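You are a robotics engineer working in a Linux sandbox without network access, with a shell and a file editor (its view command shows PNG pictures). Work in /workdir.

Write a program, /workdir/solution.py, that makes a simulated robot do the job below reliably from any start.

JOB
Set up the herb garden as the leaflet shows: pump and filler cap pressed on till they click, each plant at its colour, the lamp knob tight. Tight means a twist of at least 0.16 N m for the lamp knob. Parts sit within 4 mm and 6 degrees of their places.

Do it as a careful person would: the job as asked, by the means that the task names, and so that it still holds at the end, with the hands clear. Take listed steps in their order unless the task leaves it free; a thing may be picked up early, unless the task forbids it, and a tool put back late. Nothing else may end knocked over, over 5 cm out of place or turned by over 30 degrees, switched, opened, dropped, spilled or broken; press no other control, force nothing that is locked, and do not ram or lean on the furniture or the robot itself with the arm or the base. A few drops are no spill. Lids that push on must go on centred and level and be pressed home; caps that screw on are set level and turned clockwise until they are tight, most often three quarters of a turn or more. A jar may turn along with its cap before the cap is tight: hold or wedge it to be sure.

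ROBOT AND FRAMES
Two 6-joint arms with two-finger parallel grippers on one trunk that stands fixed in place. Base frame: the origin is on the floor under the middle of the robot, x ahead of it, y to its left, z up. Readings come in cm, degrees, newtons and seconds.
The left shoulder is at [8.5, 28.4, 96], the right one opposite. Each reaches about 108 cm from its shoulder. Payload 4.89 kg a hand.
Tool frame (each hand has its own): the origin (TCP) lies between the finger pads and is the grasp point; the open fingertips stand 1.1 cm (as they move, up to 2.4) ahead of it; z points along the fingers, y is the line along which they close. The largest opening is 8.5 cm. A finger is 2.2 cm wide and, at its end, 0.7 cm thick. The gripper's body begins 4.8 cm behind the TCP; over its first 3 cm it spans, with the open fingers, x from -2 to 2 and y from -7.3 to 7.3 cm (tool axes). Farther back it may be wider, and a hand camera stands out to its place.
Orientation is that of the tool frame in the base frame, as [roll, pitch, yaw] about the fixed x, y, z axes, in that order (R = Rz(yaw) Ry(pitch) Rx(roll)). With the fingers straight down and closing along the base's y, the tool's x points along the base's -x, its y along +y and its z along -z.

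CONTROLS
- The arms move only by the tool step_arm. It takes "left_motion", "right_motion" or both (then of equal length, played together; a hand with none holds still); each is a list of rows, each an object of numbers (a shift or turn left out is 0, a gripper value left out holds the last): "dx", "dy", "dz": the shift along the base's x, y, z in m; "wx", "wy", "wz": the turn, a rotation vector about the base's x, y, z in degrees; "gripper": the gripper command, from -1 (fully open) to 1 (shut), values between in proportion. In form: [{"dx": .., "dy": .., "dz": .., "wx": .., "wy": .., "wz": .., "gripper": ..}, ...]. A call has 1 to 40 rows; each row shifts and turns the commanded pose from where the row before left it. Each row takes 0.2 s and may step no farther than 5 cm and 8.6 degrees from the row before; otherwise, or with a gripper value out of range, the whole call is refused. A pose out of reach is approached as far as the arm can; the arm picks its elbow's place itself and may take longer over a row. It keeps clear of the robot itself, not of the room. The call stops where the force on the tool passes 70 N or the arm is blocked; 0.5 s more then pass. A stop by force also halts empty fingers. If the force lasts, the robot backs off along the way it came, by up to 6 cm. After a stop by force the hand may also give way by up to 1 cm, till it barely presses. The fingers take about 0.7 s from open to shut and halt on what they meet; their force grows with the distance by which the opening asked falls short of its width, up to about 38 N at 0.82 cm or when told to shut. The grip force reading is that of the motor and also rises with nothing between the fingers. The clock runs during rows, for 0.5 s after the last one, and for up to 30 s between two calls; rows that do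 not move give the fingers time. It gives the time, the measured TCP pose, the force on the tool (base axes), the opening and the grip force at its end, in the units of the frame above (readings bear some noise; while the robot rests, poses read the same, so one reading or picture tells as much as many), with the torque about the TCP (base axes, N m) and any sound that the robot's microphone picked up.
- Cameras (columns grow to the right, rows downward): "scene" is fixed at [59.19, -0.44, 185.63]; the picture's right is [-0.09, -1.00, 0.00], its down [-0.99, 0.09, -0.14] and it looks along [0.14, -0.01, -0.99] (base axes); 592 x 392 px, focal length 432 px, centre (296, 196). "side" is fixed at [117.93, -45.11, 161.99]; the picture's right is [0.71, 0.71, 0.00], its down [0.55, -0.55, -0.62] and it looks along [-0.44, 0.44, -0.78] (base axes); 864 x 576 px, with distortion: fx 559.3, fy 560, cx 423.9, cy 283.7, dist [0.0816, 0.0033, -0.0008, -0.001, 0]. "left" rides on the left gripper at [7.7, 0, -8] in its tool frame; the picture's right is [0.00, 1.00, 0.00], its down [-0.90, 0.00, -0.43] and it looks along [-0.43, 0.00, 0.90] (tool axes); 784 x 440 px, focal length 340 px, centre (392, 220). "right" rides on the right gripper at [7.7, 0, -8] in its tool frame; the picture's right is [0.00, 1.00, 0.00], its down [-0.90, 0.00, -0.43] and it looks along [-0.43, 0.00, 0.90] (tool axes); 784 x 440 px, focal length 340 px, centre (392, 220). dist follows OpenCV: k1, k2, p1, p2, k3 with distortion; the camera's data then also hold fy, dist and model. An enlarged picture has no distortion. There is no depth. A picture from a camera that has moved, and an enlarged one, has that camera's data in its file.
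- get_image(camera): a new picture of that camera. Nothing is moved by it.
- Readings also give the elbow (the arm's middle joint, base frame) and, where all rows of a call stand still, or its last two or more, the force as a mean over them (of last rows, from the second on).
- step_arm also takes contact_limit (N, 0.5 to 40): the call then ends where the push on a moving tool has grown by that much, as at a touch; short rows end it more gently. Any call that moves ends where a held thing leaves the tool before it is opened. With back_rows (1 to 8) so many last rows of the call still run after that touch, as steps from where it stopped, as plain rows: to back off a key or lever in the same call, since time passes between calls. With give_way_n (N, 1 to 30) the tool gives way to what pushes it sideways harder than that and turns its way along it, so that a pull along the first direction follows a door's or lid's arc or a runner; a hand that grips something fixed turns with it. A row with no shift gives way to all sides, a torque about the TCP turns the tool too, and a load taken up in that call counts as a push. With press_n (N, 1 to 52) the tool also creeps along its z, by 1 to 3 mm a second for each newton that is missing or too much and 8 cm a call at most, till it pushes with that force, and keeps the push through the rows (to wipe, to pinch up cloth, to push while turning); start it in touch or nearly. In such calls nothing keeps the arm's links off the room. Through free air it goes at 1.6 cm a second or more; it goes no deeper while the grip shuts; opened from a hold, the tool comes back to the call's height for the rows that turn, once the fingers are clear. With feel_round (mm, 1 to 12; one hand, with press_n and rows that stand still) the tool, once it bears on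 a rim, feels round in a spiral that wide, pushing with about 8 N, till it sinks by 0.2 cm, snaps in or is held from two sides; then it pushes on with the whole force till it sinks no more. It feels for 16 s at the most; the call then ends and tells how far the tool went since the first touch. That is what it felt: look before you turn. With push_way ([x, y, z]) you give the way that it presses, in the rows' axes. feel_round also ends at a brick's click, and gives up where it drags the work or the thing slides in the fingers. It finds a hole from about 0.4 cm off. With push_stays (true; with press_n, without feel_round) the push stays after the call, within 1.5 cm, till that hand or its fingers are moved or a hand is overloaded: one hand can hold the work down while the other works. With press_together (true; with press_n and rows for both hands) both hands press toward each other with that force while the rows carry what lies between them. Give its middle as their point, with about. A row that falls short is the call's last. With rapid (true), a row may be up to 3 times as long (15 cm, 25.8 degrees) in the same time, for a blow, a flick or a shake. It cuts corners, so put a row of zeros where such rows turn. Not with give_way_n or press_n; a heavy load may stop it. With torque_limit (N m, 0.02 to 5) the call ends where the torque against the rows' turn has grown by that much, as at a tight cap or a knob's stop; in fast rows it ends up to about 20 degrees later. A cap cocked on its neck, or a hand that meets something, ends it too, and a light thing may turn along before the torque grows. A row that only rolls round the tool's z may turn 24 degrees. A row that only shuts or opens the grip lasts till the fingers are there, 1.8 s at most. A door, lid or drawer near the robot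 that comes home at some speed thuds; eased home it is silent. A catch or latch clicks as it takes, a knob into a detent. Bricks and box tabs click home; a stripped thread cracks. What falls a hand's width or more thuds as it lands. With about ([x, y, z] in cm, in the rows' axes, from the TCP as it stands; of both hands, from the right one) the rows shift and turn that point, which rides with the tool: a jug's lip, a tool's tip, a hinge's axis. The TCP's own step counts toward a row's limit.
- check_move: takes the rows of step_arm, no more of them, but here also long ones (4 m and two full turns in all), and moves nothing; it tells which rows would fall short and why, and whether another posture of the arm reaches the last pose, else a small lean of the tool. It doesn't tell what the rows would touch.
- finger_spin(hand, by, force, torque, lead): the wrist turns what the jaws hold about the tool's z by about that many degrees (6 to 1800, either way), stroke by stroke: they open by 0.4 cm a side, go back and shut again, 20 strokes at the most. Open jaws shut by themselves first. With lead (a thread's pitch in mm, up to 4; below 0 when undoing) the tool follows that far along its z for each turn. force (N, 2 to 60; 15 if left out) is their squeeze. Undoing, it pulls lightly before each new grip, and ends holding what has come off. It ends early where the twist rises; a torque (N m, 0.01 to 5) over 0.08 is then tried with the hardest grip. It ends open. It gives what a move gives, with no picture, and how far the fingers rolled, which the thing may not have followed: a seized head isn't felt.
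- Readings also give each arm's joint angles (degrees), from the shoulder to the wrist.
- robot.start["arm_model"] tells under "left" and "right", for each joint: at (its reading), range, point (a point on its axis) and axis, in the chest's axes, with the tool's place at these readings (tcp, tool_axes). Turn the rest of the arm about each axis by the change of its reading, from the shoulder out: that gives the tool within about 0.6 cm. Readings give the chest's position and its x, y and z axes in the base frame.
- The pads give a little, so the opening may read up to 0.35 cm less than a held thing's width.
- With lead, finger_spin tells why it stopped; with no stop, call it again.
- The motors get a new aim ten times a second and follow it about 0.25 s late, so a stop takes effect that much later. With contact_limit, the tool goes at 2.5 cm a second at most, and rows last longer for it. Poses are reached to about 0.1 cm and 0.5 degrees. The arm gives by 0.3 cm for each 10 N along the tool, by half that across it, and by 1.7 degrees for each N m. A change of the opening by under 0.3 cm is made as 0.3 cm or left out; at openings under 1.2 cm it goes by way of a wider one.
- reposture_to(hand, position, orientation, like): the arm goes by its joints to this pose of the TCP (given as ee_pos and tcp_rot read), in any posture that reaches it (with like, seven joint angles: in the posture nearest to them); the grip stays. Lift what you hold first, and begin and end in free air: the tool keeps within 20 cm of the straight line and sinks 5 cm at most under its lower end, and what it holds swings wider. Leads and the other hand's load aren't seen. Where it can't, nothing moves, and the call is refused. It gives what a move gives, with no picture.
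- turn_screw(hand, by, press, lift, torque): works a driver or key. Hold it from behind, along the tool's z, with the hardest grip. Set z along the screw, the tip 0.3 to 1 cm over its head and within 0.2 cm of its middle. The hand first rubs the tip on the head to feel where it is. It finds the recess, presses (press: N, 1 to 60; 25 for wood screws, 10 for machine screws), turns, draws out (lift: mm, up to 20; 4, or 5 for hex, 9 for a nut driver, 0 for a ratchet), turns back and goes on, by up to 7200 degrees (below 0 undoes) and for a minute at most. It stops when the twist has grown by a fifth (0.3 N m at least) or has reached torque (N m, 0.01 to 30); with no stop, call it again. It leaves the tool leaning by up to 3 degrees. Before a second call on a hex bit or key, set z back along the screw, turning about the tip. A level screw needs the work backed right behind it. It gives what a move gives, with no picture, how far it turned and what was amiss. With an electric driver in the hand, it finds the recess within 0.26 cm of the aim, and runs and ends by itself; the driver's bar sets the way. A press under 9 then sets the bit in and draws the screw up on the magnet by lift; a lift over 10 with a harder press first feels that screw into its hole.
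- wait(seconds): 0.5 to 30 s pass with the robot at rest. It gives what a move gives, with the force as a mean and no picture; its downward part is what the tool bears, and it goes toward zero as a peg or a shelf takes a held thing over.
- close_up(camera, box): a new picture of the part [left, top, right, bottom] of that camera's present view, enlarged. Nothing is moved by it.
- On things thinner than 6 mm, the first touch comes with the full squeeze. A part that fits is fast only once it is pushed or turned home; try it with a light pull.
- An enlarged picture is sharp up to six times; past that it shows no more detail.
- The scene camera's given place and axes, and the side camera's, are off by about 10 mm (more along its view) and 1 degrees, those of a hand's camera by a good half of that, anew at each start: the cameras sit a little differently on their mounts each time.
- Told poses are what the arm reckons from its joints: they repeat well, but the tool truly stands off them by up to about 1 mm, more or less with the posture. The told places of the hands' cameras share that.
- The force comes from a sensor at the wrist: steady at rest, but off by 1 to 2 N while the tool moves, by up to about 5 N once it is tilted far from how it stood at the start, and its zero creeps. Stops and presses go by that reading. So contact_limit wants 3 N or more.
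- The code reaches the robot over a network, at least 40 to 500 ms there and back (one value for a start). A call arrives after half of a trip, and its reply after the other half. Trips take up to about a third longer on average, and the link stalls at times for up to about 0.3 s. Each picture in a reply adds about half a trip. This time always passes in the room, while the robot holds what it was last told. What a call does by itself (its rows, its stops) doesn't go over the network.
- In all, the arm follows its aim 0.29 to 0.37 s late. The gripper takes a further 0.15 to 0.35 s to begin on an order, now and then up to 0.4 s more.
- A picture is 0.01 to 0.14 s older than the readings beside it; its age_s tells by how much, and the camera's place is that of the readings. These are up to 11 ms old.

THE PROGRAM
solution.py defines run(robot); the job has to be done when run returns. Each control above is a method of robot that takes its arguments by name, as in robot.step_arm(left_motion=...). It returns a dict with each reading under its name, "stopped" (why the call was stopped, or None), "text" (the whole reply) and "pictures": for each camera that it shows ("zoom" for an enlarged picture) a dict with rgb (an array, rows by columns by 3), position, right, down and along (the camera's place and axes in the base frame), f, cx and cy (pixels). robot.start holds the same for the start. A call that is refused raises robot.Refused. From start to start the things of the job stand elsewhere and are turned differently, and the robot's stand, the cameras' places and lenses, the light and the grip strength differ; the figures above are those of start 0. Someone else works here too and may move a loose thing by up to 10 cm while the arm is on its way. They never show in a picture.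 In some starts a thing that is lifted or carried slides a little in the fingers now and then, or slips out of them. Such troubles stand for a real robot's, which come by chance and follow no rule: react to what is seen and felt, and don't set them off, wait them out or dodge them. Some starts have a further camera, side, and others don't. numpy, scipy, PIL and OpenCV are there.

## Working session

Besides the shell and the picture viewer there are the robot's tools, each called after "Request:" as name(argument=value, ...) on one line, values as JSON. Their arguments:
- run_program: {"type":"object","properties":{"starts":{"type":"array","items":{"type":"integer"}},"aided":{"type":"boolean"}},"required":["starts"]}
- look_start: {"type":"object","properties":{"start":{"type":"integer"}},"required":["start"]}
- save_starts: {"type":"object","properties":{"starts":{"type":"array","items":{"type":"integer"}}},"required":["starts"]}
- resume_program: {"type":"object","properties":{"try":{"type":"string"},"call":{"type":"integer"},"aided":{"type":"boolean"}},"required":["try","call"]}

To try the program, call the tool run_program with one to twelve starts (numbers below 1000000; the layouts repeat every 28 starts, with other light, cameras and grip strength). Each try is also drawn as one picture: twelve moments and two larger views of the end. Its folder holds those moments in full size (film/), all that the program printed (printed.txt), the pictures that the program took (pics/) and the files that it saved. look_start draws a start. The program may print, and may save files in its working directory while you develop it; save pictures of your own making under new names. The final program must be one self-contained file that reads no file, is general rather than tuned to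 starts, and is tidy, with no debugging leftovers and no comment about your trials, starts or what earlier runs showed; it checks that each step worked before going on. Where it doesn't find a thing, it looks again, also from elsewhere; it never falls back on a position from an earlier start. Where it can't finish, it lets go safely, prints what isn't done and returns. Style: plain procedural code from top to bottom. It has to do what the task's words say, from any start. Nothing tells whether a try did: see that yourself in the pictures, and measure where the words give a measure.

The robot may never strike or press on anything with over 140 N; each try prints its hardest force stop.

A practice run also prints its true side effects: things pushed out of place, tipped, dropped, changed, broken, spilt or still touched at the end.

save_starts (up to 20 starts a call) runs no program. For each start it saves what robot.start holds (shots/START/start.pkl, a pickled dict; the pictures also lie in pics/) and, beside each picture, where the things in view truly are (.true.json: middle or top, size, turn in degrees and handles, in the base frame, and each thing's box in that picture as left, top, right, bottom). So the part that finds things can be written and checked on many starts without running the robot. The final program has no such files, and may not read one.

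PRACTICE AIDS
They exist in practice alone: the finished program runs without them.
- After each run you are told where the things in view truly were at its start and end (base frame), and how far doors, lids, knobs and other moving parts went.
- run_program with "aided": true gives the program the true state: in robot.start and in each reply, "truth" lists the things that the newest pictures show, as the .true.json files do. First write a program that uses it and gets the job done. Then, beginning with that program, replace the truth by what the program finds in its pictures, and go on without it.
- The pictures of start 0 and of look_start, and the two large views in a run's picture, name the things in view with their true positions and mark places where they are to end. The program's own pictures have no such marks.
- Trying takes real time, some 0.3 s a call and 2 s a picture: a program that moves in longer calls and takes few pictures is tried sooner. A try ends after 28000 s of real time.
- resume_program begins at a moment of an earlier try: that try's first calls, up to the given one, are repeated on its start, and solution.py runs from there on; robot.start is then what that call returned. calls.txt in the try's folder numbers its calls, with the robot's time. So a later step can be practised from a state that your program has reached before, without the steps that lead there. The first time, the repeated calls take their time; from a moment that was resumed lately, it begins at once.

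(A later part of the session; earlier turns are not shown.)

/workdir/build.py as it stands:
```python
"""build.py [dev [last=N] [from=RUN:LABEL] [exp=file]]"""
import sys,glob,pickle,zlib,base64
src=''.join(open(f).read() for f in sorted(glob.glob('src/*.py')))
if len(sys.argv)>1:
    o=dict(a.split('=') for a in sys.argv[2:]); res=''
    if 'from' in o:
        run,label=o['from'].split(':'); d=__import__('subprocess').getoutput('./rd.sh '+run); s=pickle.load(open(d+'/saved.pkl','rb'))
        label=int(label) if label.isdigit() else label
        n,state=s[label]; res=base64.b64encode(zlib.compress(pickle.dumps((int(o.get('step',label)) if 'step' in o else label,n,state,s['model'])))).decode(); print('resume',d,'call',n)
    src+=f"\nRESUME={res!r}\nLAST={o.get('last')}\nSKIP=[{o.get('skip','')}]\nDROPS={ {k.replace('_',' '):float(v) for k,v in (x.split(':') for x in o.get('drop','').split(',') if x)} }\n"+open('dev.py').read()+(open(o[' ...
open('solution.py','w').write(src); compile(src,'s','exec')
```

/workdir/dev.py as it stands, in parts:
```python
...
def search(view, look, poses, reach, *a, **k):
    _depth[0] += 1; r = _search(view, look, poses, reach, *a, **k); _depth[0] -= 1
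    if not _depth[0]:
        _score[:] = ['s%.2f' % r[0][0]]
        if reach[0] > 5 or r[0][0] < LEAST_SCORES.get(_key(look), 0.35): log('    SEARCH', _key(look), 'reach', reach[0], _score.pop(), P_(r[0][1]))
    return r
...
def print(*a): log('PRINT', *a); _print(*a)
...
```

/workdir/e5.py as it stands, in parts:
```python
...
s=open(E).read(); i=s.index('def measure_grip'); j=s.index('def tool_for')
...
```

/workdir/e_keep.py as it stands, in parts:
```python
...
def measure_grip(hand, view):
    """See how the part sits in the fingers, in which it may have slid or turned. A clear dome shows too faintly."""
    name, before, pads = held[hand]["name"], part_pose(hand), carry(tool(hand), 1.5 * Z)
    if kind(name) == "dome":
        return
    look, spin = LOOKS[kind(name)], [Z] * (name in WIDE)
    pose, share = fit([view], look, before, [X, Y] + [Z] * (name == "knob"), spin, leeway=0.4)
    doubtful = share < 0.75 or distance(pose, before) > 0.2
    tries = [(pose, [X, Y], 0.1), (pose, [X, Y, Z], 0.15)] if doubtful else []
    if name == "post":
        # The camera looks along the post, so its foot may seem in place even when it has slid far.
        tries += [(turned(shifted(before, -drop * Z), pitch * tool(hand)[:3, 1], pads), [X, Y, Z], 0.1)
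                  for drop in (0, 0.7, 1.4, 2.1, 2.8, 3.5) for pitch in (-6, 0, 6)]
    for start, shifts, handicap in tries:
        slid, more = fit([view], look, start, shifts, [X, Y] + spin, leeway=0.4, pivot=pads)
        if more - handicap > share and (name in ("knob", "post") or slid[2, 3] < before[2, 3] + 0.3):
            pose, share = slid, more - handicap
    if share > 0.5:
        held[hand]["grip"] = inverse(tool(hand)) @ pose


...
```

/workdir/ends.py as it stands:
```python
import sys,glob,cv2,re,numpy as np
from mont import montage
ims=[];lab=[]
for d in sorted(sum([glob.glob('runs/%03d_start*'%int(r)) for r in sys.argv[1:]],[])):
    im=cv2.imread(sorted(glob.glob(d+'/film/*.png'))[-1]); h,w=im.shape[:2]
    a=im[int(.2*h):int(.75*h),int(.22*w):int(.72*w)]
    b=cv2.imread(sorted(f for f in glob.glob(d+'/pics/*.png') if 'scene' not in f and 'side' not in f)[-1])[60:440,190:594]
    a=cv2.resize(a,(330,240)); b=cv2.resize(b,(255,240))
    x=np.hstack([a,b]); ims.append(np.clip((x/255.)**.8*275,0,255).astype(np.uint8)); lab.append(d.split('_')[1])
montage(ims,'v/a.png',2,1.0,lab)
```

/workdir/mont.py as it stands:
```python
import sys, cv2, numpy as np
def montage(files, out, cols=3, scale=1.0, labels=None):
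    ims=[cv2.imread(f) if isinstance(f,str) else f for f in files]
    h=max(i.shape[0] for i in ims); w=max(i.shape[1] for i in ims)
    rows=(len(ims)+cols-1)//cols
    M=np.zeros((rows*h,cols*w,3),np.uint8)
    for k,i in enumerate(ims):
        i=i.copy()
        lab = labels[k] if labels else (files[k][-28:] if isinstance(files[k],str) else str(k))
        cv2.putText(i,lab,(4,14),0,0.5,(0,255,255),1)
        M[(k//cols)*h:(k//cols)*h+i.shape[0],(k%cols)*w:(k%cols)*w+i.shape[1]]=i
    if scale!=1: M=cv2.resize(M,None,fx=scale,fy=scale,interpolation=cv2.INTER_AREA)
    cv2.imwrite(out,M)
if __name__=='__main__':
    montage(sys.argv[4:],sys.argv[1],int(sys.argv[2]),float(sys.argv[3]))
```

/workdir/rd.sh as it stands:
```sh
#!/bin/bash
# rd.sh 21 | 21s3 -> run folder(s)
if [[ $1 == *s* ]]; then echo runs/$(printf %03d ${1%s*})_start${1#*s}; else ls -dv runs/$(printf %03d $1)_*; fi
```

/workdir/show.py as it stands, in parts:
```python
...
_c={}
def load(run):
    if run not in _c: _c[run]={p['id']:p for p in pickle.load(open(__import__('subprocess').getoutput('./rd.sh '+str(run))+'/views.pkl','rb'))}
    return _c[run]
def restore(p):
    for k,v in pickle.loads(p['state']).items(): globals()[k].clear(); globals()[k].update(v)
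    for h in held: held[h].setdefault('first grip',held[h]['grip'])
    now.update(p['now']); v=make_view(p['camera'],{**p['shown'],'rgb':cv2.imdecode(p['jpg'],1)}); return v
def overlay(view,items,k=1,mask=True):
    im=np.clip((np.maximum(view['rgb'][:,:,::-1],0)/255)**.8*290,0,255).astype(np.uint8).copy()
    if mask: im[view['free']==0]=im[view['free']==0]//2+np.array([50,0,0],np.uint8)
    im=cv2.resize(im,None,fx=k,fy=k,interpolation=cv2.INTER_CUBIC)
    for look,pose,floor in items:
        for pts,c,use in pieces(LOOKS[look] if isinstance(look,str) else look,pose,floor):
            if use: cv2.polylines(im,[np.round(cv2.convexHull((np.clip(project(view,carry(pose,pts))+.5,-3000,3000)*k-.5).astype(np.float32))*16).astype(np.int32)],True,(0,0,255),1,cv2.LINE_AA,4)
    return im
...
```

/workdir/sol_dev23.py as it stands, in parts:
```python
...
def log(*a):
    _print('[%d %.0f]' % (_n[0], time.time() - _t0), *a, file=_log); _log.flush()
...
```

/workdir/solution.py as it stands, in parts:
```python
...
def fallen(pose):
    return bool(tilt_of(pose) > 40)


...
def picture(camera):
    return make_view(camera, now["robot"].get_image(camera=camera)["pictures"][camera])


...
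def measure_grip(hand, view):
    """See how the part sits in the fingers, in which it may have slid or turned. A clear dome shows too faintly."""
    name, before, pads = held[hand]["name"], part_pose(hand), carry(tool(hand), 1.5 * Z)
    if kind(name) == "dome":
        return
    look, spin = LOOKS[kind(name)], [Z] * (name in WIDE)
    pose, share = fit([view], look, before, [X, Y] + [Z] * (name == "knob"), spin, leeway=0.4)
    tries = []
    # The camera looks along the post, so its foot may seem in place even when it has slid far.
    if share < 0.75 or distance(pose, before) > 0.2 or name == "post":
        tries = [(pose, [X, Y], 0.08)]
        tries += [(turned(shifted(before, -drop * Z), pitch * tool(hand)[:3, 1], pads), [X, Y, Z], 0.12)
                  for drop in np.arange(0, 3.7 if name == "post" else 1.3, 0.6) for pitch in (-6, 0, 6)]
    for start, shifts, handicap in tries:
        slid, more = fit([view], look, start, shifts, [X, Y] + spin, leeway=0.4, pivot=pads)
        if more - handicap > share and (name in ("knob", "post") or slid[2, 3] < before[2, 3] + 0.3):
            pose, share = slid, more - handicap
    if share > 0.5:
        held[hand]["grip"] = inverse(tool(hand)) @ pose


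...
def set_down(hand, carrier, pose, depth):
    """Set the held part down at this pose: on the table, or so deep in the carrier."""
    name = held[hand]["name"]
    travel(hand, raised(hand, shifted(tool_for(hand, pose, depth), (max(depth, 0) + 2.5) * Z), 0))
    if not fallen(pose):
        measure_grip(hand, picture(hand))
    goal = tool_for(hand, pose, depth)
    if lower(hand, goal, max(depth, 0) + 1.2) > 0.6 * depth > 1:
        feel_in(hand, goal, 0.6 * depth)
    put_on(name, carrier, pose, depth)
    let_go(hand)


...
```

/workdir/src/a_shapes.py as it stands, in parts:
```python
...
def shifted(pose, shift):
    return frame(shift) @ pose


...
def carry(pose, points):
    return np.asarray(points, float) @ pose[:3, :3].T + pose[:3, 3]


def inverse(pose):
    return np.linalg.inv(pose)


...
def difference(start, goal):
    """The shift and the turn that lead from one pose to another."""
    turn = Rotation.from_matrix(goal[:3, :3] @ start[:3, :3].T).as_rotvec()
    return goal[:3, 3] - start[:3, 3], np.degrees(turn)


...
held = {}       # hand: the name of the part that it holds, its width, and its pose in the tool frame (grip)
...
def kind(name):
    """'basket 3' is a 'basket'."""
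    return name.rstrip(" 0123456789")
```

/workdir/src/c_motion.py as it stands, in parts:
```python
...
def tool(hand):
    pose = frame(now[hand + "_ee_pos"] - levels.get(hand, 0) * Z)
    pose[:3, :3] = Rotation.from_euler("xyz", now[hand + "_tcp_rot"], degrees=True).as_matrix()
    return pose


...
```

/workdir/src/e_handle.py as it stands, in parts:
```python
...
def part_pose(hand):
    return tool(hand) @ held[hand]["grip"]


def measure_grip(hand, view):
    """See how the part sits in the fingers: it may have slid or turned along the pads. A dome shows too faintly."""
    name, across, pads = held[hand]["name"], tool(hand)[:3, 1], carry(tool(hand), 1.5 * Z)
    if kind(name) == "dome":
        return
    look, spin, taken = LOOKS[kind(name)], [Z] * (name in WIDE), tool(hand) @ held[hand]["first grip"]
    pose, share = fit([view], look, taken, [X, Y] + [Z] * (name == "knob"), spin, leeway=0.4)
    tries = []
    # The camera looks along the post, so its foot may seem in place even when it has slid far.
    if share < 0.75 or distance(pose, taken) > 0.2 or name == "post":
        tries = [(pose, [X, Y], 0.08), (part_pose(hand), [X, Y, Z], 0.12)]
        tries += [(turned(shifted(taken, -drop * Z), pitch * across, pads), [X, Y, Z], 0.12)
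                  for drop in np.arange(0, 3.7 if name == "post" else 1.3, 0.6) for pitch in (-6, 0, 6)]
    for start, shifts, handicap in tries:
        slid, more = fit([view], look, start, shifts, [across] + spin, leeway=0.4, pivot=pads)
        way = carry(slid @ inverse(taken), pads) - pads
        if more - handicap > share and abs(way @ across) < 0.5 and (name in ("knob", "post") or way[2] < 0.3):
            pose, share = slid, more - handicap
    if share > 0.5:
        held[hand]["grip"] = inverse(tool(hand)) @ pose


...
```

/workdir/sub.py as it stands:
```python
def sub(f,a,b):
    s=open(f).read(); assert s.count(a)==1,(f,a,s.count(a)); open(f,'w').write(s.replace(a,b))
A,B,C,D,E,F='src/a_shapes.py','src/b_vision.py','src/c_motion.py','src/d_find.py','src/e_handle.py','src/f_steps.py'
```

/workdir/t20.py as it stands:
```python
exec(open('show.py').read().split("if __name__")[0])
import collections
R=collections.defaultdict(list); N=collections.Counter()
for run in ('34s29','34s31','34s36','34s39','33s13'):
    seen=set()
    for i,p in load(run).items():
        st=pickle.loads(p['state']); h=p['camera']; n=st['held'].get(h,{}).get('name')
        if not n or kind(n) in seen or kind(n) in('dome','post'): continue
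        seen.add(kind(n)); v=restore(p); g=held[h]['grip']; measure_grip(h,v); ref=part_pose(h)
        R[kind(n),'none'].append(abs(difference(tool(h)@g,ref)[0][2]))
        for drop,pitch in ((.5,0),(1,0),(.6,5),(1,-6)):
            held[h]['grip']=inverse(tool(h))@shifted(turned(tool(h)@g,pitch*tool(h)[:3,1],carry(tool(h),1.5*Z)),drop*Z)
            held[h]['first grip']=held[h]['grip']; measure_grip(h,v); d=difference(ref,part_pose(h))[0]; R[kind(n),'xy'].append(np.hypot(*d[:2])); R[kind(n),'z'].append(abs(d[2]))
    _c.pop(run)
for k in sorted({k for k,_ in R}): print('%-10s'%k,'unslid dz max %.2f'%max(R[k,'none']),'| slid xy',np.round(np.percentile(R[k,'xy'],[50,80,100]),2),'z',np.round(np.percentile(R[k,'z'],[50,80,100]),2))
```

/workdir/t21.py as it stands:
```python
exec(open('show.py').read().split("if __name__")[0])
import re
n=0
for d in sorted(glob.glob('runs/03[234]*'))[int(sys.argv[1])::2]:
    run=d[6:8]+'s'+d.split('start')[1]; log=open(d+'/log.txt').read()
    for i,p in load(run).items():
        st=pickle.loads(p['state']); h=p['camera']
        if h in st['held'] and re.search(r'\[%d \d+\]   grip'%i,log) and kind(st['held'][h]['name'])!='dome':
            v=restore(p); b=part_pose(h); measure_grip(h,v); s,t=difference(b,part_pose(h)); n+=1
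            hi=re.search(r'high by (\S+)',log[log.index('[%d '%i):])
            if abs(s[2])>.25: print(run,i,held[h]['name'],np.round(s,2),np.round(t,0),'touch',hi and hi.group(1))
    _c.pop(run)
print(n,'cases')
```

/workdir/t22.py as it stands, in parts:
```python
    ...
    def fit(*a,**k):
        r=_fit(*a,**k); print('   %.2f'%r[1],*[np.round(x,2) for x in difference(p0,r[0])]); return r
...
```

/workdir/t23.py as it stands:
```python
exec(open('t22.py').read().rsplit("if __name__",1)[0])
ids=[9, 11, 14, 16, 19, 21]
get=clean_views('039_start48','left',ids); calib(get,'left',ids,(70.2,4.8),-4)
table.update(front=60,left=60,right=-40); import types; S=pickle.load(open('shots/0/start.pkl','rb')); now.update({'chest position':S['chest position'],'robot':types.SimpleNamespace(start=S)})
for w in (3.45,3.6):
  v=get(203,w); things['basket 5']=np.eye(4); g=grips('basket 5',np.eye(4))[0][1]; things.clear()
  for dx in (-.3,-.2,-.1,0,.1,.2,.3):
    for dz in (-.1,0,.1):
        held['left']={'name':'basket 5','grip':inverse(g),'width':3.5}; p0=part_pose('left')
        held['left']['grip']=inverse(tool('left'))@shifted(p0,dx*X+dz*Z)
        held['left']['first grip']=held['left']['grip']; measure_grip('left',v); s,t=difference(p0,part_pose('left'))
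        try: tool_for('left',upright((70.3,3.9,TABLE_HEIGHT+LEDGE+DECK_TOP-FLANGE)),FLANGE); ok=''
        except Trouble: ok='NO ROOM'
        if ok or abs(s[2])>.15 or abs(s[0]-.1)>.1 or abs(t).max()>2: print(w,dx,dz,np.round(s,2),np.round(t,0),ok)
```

View /workdir/v/a.png

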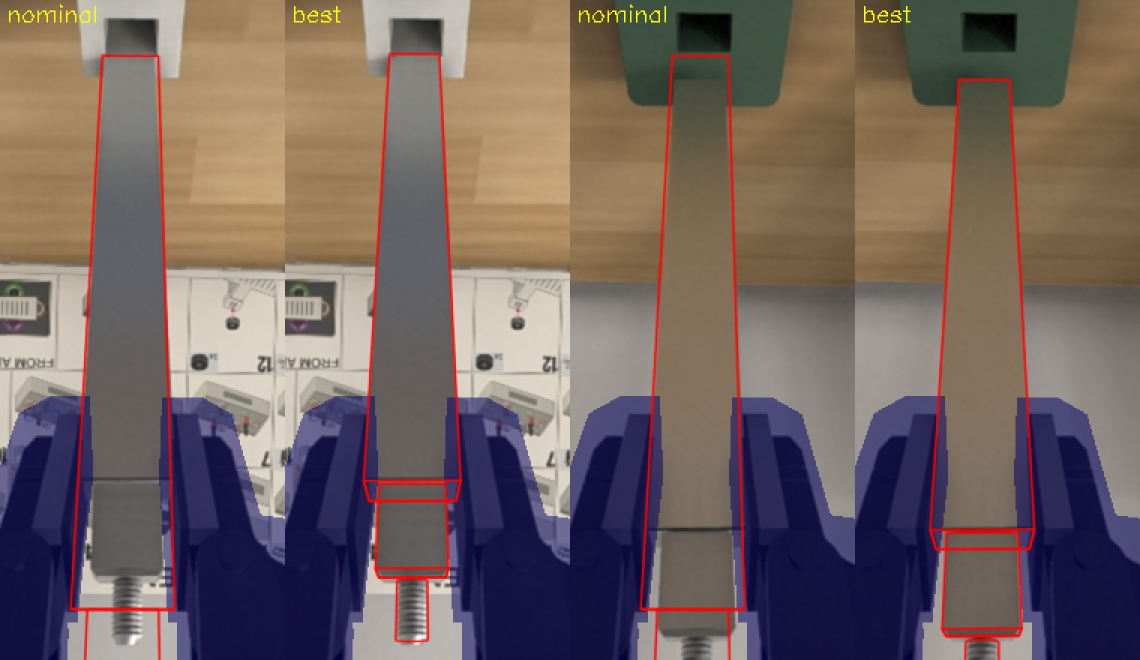

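```bash
cd /workdir && cat > p.py <<'E'
from sub import *
sub(E,'''        slid, more = fit([view], look, start, shifts, [across] + spin, leeway=0.4, pivot=pads)
        way = carry(slid @ inverse(taken), pads) - pads
        if more - handicap > share and abs(way @ across) < 0.5 and (name in ("knob", "post") or way[2] < 0.3):
''','''        slid, more = fit([view], look, start, shifts, [X, Y] + spin, leeway=0.4, pivot=pads)
        way = carry(slid @ inverse(taken), pads) - pads
        between_pads = abs(way @ across) < 0.5 and abs((slid - taken)[:3, 2] @ across) < 0.06
        if more - handicap > share and between_pads and (name in ("knob", "post") or way[2] < 0.3):
''')
E
python3 p.py; (python3 t21.py 0 > o0.txt 2>&1 & python3 t21.py 1 > o1.txt 2>&1 & python3 t20.py > o2.txt 2>&1 & python3 t23.py; python3 t17.py | grep now; wait); cat o0.txt o1.txt o2.txt
```

```text
calib 1.0 [ 1.26 -0.71  0.05 -0.2  -0.19 -0.51] 0.11
3.45 0.1 -0.1 [ 0.26 -0.02 -0.1 ] [0. 0. 0.] 
3.6 0.1 -0.1 [ 0.26 -0.02 -0.1 ] [0. 0. 0.] 
  now: [ 1.39 -0.08 -2.21] [-0.43 -6.18 -0.05]
  now: [ 1.75 -0.02 -1.04] [-0.25 -8.3   0.06]
196 cases
32s3 207 basil 2 [ 1.38  0.4  -0.83] [  3. -15.  -0.] touch 0.28
32s9 70 deck [ 0.    0.11 -0.4 ] [0. 0. 0.] touch -0.02
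34s32 312 post [-0.06  0.01 -1.32] [-0.  0. -0.] touch 1.27
34s32 319 post [-0.17  0.06 -1.23] [-0.  0.  0.] touch 1.32
34s37 192 basil 1 [0.19 0.09 0.3 ] [ 1. -6. -0.] touch 0.15
209 cases
basil      unslid dz max 0.16 | slid xy [0.01 0.16 0.96] z [0.01 0.52 1.07]
basket     unslid dz max 0.00 | slid xy [0.14 0.19 0.26] z [0.04 0.06 0.11]
cap        unslid dz max 0.00 | slid xy [0.1  0.12 0.14] z [0.12 0.17 0.2 ]
deck       unslid dz max 0.00 | slid xy [0.01 0.02 0.03] z [0.01 0.04 0.06]
knob       unslid dz max 0.12 | slid xy [0.02 0.04 0.11] z [0.01 0.04 0.13]
lamp       unslid dz max 0.23 | slid xy [0.   0.01 0.02] z [0.06 0.1  0.13]
pump       unslid dz max 0.00 | slid xy [0.02 0.06 0.07] z [0.04 0.05 0.06]
rosemary   unslid dz max 0.03 | slid xy [0.29 0.44 0.56] z [0.5  1.   1.09]
seed plug  unslid dz max 0.00 | slid xy [0.04 0.1  0.13] z [0.08 0.12 0.12]
```

```bash
cd /workdir && grep -A14 -m1 '^\[207 ' runs/032_start3/log.txt | cut -c1-170; cat > t24.py <<'E'
exec(open('show.py').read().split("if __name__")[0])
p=load(sys.argv[1])[int(sys.argv[2])]; v=restore(p); h=p['camera']; p0=part_pose(h); n=kind(held[h]['name'])
_fit=fit; R=[]
def fit(*a,**k):
    r=_fit(*a,**k); R.append(r); print('   %.2f'%r[1],*[np.round(x,2) for x in difference(p0,r[0])]); return r
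measure_grip(h,v); print('  now:',*[np.round(x,2) for x in difference(p0,part_pose(h))])
montage([overlay(v,[(n,q,0)],3)[500:1320,900:1450] for q in (p0,R[0][0],part_pose(h))],'v/a.png',3,.75,['nominal','first','result'])
E
python3 t24.py 32s3 207
```

```text
[207 373]     TRUTH purple basil seedling [77.4, 3.1, 88.7] -153.0 tilt 4
[207 373]     fit basil  (77.45 3.30 84.30 y-0.2 t0.2) q0.43 d 0.27 0.22 0.00
[207 373]     fit basil  (77.47 3.46 84.43 y-0.4 t7.2) q0.95 d 0.03 0.16 0.13
[207 373]   grip 2.42 0.39 6.82 part (77.47 3.46 84.43 y-0.4 t7.2)
[207 374]     fit deck  (73.54 -2.65 81.40 y-0.0 t0.0) q1.00 d -0.01 0.00 0.00
[208 375]   . 3 l 76.62 3.28 90.75 y0.5 l24.2 F -0.1 -0.6 0.9 M 0.12 0.03 0.05 w 2.2  
[209 381]   . 40 l 76.60 3.25 86.05 y-0.0 l24.2 F 0.3 -0.2 3.1 M 0.08 0.16 0.02 w 2.2 {'contact_limit': 4} 
[210 383]   . 8 l 76.62 3.24 86.04 y-0.0 l24.2 F 1.0 -0.4 2.9 M 0.07 0.10 0.03 w 2.2 {'contact_limit': 4} stopped in row 4 (left hand): the force on the tool changed by a
[210 383]   lower: high by 0.28
[211 384]   . 1 l 76.61 3.24 86.03 y-0.0 l24.2 F 0.5 -0.2 1.2 M 0.07 0.13 0.02 w 4.64  
[212 385]   . 8 l 73.38 3.75 93.32 y-0.0 l24.2 F 0.9 -0.6 0.5 M 0.12 0.14 0.03 w 4.64  
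[213 386]     TRUTH purple basil seedling [77.1, 3.2, 82.8] -163.0 tilt 0
[213 386]     fit deck  (73.59 -2.63 81.40 y-0.2 t0.0) q0.97 d 0.06 0.02 0.00
[213 386]     fit basil  (76.87 3.28 78.40 y0.5 t0.0) q0.44 d -0.40 0.11 0.00
[213 387]     fit basil s0.76 (76.86 3.28 78.40 y20.1 t0.0) q0.47 d -0.03 -0.02 0.00
   0.43 [0.27 0.22 0.  ] [0. 0. 0.]
   0.95 [0.31 0.39 0.12] [ 3.78 -6.17  0.  ]
   0.97 [0.3  0.39 0.13] [ 3.76 -6.3   0.  ]
   0.95 [0.3  0.39 0.13] [ 3.76 -6.35 -0.18]
   0.97 [0.3  0.39 0.13] [ 3.76 -6.3   0.  ]
   0.95 [0.3  0.39 0.13] [ 3.76 -6.32  0.18]
   0.66 [ 1.38  0.4  -0.83] [  3.29 -14.83  -0.16]
   0.54 [ 0.97  0.45 -1.  ] [ 4.26 -6.59  0.  ]
   0.54 [-0.31  0.25 -0.75] [1.38 5.62 0.05]
   0.66 [ 1.38  0.4  -0.83] [  3.29 -14.81  -0.16]
   0.56 [-0.28  0.27 -0.77] [1.74 5.71 0.  ]
   0.54 [-2.25  0.09  0.09] [-0.39 28.96 -0.04]
  now: [ 1.38  0.4  -0.83] [  3.29 -14.83  -0.16]
```

View /workdir/v/a.png

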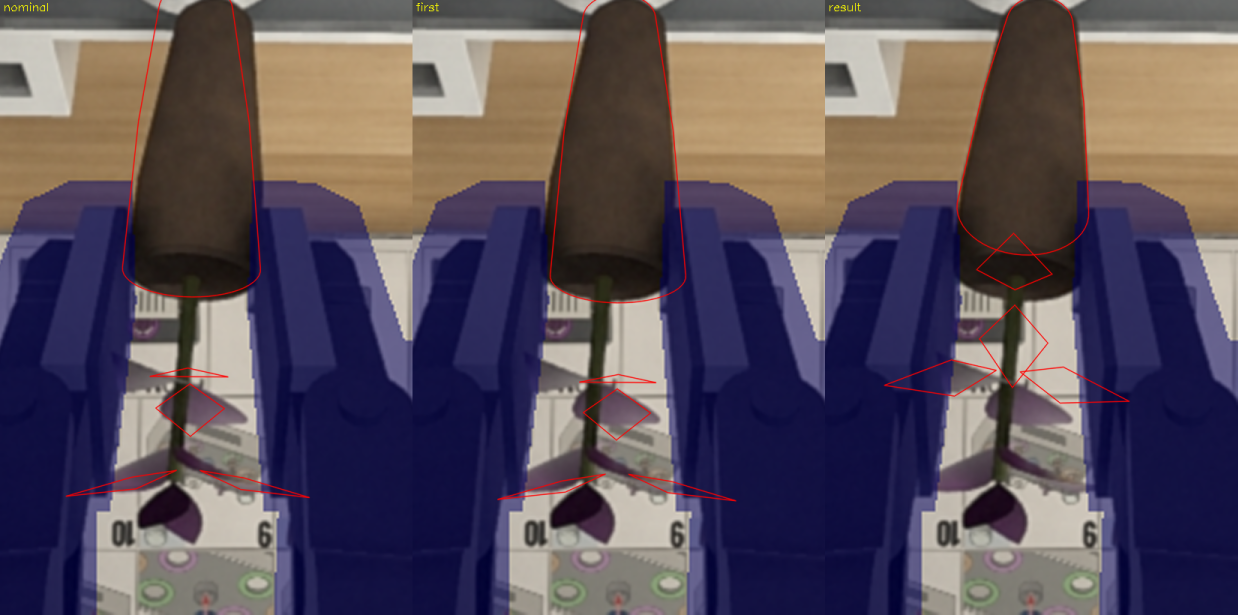

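```bash
cd /workdir && sed -i 's/@ across) < 0.06/@ across) < 0.14/' src/e_handle.py; (python3 t21.py 0 > o0.txt 2>&1 & python3 t21.py 1 > o1.txt 2>&1 & python3 t20.py > o2.txt 2>&1 & python3 t23.py; python3 t17.py | grep now; wait); cat o0.txt o1.txt o2.txt
cat > t25.py <<'E'
# stress: small errors in the first grip must never give a far-off result
exec(open('show.py').read().split("if __name__")[0])
import re
rng=np.random.default_rng(int(sys.argv[1])); n=0
for d in sorted(glob.glob('runs/034*'))[int(sys.argv[1])::4]:
    run=d[6:8]+'s'+d.split('start')[1]; log=open(d+'/log.txt').read()
    for i,p in load(run).items():
        st=pickle.loads(p['state']); h=p['camera']
        if h in st['held'] and re.search(r'\[%d \d+\]   grip'%i,log) and kind(st['held'][h]['name']) not in('dome','post'):
            v=restore(p); b=part_pose(h); measure_grip(h,v); ref=part_pose(h)
            for k in range(4):
                e=rng.normal(0,1,3)*(.15,.04,.06)
                held[h]['grip']=held[h]['first grip']=inverse(tool(h))@shifted(b,e); measure_grip(h,v); s,t=difference(ref,part_pose(h)); n+=1
                if np.hypot(*s[:2])>.3 or abs(s[2])>.4 or abs(t).max()>5: print(run,i,held[h]['name'],np.round(e,2),np.round(s,2),np.round(t,0))
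    _c.pop(run)
print(n,'cases')
E
nproc; for k in 0 1 2 3; do timeout 450 python3 t25.py $k > o$k.txt 2>&1 & done; wait; cat o0.txt o1.txt o2.txt o3.txt
```

```text
calib 1.0 [ 1.26 -0.71  0.05 -0.2  -0.19 -0.51] 0.11
3.45 0.1 -0.1 [ 0.26 -0.02 -0.1 ] [0. 0. 0.] 
3.6 0.1 -0.1 [ 0.26 -0.02 -0.1 ] [0. 0. 0.] 
  now: [ 1.39 -0.08 -2.21] [-0.43 -6.18 -0.05]
  now: [ 1.75 -0.02 -1.04] [-0.25 -8.3   0.06]
196 cases
32s9 70 deck [ 0.    0.11 -0.4 ] [0. 0. 0.] touch -0.02
33s28 207 basil 2 [ 0.24 -0.31  0.3 ] [-4. -7.  0.] touch -0.06
34s32 312 post [-0.06  0.01 -1.32] [-0.  0. -0.] touch 1.27
34s32 319 post [-0.17  0.06 -1.23] [-0.  0.  0.] touch 1.32
34s37 192 basil 1 [0.19 0.09 0.3 ] [ 1. -6. -0.] touch 0.15
209 cases
basil      unslid dz max 0.16 | slid xy [0.01 0.04 0.96] z [0.01 0.03 0.94]
basket     unslid dz max 0.00 | slid xy [0.14 0.19 0.26] z [0.04 0.06 0.11]
cap        unslid dz max 0.00 | slid xy [0.1  0.12 0.14] z [0.12 0.17 0.2 ]
deck       unslid dz max 0.00 | slid xy [0.01 0.02 0.03] z [0.01 0.04 0.06]
knob       unslid dz max 0.12 | slid xy [0.02 0.04 0.11] z [0.01 0.04 0.13]
lamp       unslid dz max 0.23 | slid xy [0.   0.01 0.02] z [0.06 0.1  0.13]
pump       unslid dz max 0.00 | slid xy [0.02 0.06 0.07] z [0.04 0.05 0.06]
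rosemary   unslid dz max 0.03 | slid xy [0.29 0.44 0.56] z [0.5  1.   1.09]
seed plug  unslid dz max 0.00 | slid xy [0.04 0.1  0.13] z [0.08 0.12 0.12]
2
34s29 207 basil 2 [-0.21 -0.01 -0.05] [ 0.1  -0.   -0.04] [ 0. -6. -0.]
34s34 149 basket 4 [-0.03 -0.02 -0.18] [ 0.43  0.04 -0.14] [ 1. -5.  0.]
34s34 176 basket 6 [-0.57  0.01 -0.  ] [ 0.36 -0.11 -0.05] [-4. -6.  0.]
34s34 189 basil 1 [ 0.18 -0.04  0.06] [-0.31 -0.02 -0.01] [-0.  6.  0.]
34s34 189 basil 1 [-0.08 -0.04  0.02] [-0.21 -0.02 -0.05] [-0.  6.  0.]
34s38 125 basket 2 [ 0.12 -0.05 -0.12] [ 0.3  -0.01 -0.1 ] [-0. -3.  0.]
204 cases
34s39 194 basil 1 [ 0.11 -0.    0.07] [-0.24 -0.04 -0.  ] [-1.  5. -0.]
212 cases
204 cases
34s32 194 basil 1 [0.03 0.1  0.09] [0.17 0.04 0.07] [ 1. -6. -0.]
34s32 194 basil 1 [-0.09  0.02 -0.14] [0.17 0.04 0.07] [ 1. -6.  0.]
34s37 179 basket 6 [ 0.05 -0.03 -0.1 ] [ 0.05 -0.34 -0.08] [-4. -1. -0.]
34s41 94 cap [-0.07  0.02 -0.  ] [ 0.09  0.01 -0.04] [  2. -21.  -0.]
34s41 193 basil 1 [-0.   -0.05  0.07] [-0.35  0.   -0.01] [0. 6. 0.]
34s41 193 basil 1 [ 0.25 -0.01  0.02] [-0.25  0.   -0.05] [0. 6. 0.]
208 cases
```

```bash
cd /workdir && sed -i "s/^_fit=fit; R=\[\]/_fit=fit; R=[]\nif len(sys.argv)>3: held[h]['grip']=held[h]['first grip']=inverse(tool(h))@shifted(p0,np.array(eval(sys.argv[3])))/" t24.py; python3 t24.py 34s41 94 "(-.07,.02,0)"; grep -n '"cap"' src/a_shapes.py
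```

```text
   0.75 [-0.03 -0.03 -0.  ] [ 0. -0.  0.]
  now: [-0.03 -0.03 -0.  ] [ 0. -0.  0.]
151:    "cap": [(disc(1.5, 0), "blue", "/edge"), (np.r_[disc(1.83, 0.03, 1.32), disc(1.68, 1.47)], "blue", "area edge")],
180:RESTS = {"pump": [(90, 0, 1.8)], "cap": [(180, 0, 1.47), (90, 0, 1.83)], "basket": [(79.4, 0, 1.03), (180, 0, 4.8)],
194:    "cap": [(0, 0, 0, 0, 1.83, 0, 1.5)],
```

View /workdir/v/a.png

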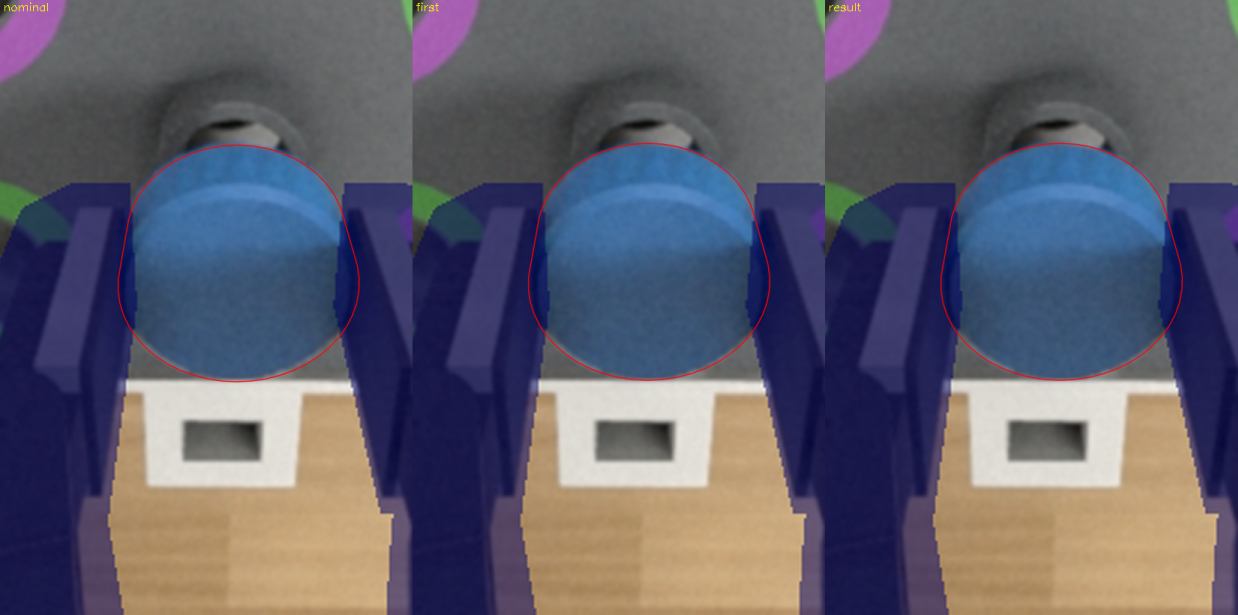

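```bash
cd /workdir && cat > p.py <<'E'
from sub import *
sub(E,'''        way = carry(slid @ inverse(taken), pads) - pads
        between_pads = abs(way @ across) < 0.5 and abs((slid - taken)[:3, 2] @ across) < 0.14
        if more - handicap > share and between_pads and (name in ("knob", "post") or way[2] < 0.3):
            pose, share = slid, more - handicap
''','''        way, lean = carry(slid @ inverse(taken), pads) - pads, (slid - taken)[:3, 2]
        possible = abs(way @ across) < 0.5 and abs(lean @ across) < 0.14 and (name in ("knob", "post") or way[2] < 0.3)
        more -= handicap + max(np.linalg.norm(lean) - 0.15, 0)
        if possible and more > share:
            pose, share = slid, more
''')
E
python3 p.py; python3 lint.py; python3 t17.py | grep now; (timeout 500 python3 t25.py 3 > o3.txt 2>&1 & python3 t23.py; python3 t20.py; wait); cat o3.txt; python3 ends.py 39
```

```text
unused top ['run']
disc unused set() undefined {'x', 'y'} shadows set()
slab unused set() undefined {'x', 'y', 'corner'} shadows set()
  now: [ 1.39 -0.08 -2.21] [-0.43 -6.18 -0.05]
  now: [ 1.75 -0.02 -1.04] [-0.25 -8.3   0.06]
calib 1.0 [ 1.26 -0.71  0.05 -0.2  -0.19 -0.51] 0.11
3.45 0.1 -0.1 [ 0.26 -0.02 -0.1 ] [0. 0. 0.] 
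3.6 0.1 -0.1 [ 0.26 -0.02 -0.1 ] [0. 0. 0.] 
basil      unslid dz max 0.16 | slid xy [0.01 0.04 0.96] z [0.01 0.03 0.94]
basket     unslid dz max 0.00 | slid xy [0.14 0.19 0.26] z [0.04 0.06 0.11]
cap        unslid dz max 0.00 | slid xy [0.1  0.12 0.14] z [0.12 0.17 0.2 ]
deck       unslid dz max 0.00 | slid xy [0.01 0.02 0.03] z [0.01 0.04 0.06]
knob       unslid dz max 0.12 | slid xy [0.02 0.04 0.11] z [0.01 0.04 0.13]
lamp       unslid dz max 0.23 | slid xy [0.   0.01 0.02] z [0.06 0.1  0.13]
pump       unslid dz max 0.00 | slid xy [0.02 0.06 0.07] z [0.04 0.05 0.06]
rosemary   unslid dz max 0.03 | slid xy [0.29 0.44 0.56] z [0.5  1.   1.09]
seed plug  unslid dz max 0.00 | slid xy [0.04 0.1  0.13] z [0.08 0.12 0.12]
34s32 194 basil 1 [0.03 0.1  0.09] [0.17 0.04 0.07] [ 1. -6. -0.]
34s32 194 basil 1 [-0.09  0.02 -0.14] [0.17 0.04 0.07] [ 1. -6.  0.]
34s37 179 basket 6 [ 0.05 -0.03 -0.1 ] [ 0.05 -0.34 -0.08] [-4. -1. -0.]
34s41 193 basil 1 [-0.   -0.05  0.07] [-0.35  0.   -0.01] [0. 6. 0.]
34s41 193 basil 1 [ 0.25 -0.01  0.02] [-0.25  0.   -0.05] [0. 6. 0.]
208 cases
```

View /workdir/v/a.png

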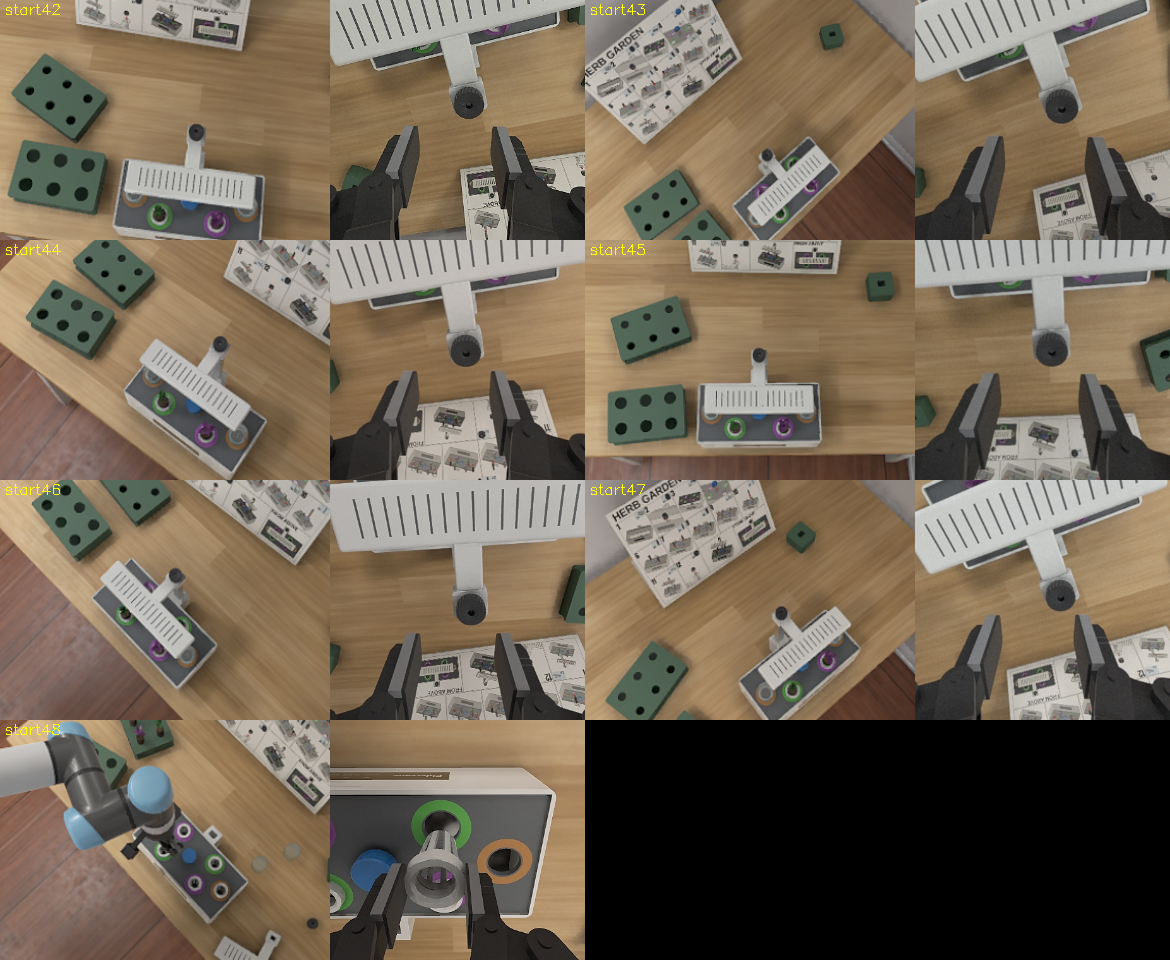

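```bash
cd /workdir && cat > p.py <<'E'
from sub import *
sub(E,'''    if kind(name) == "dome":
        return
    look, spin, taken''','''    if kind(name) == "dome" or fallen(part_pose(hand)):
        return
    look, spin, taken''')
sub(E,'''    if not fallen(pose):
        measure_grip(hand, picture(hand))
    goal = tool_for''','''    measure_grip(hand, picture(hand))
    goal = tool_for''')
E
python3 p.py; python3 lint.py; python3 build.py; cp solution.py final_v3.py; python3 -c "import solution"; grep -n "def fallen" -A3 solution.py
```

```text
unused top ['run']
disc unused set() undefined {'y', 'x'} shadows set()
slab unused set() undefined {'x', 'corner', 'y'} shadows set()
63:def fallen(pose):
64-    return bool(tilt_of(pose) > 40)
65-
66-
```

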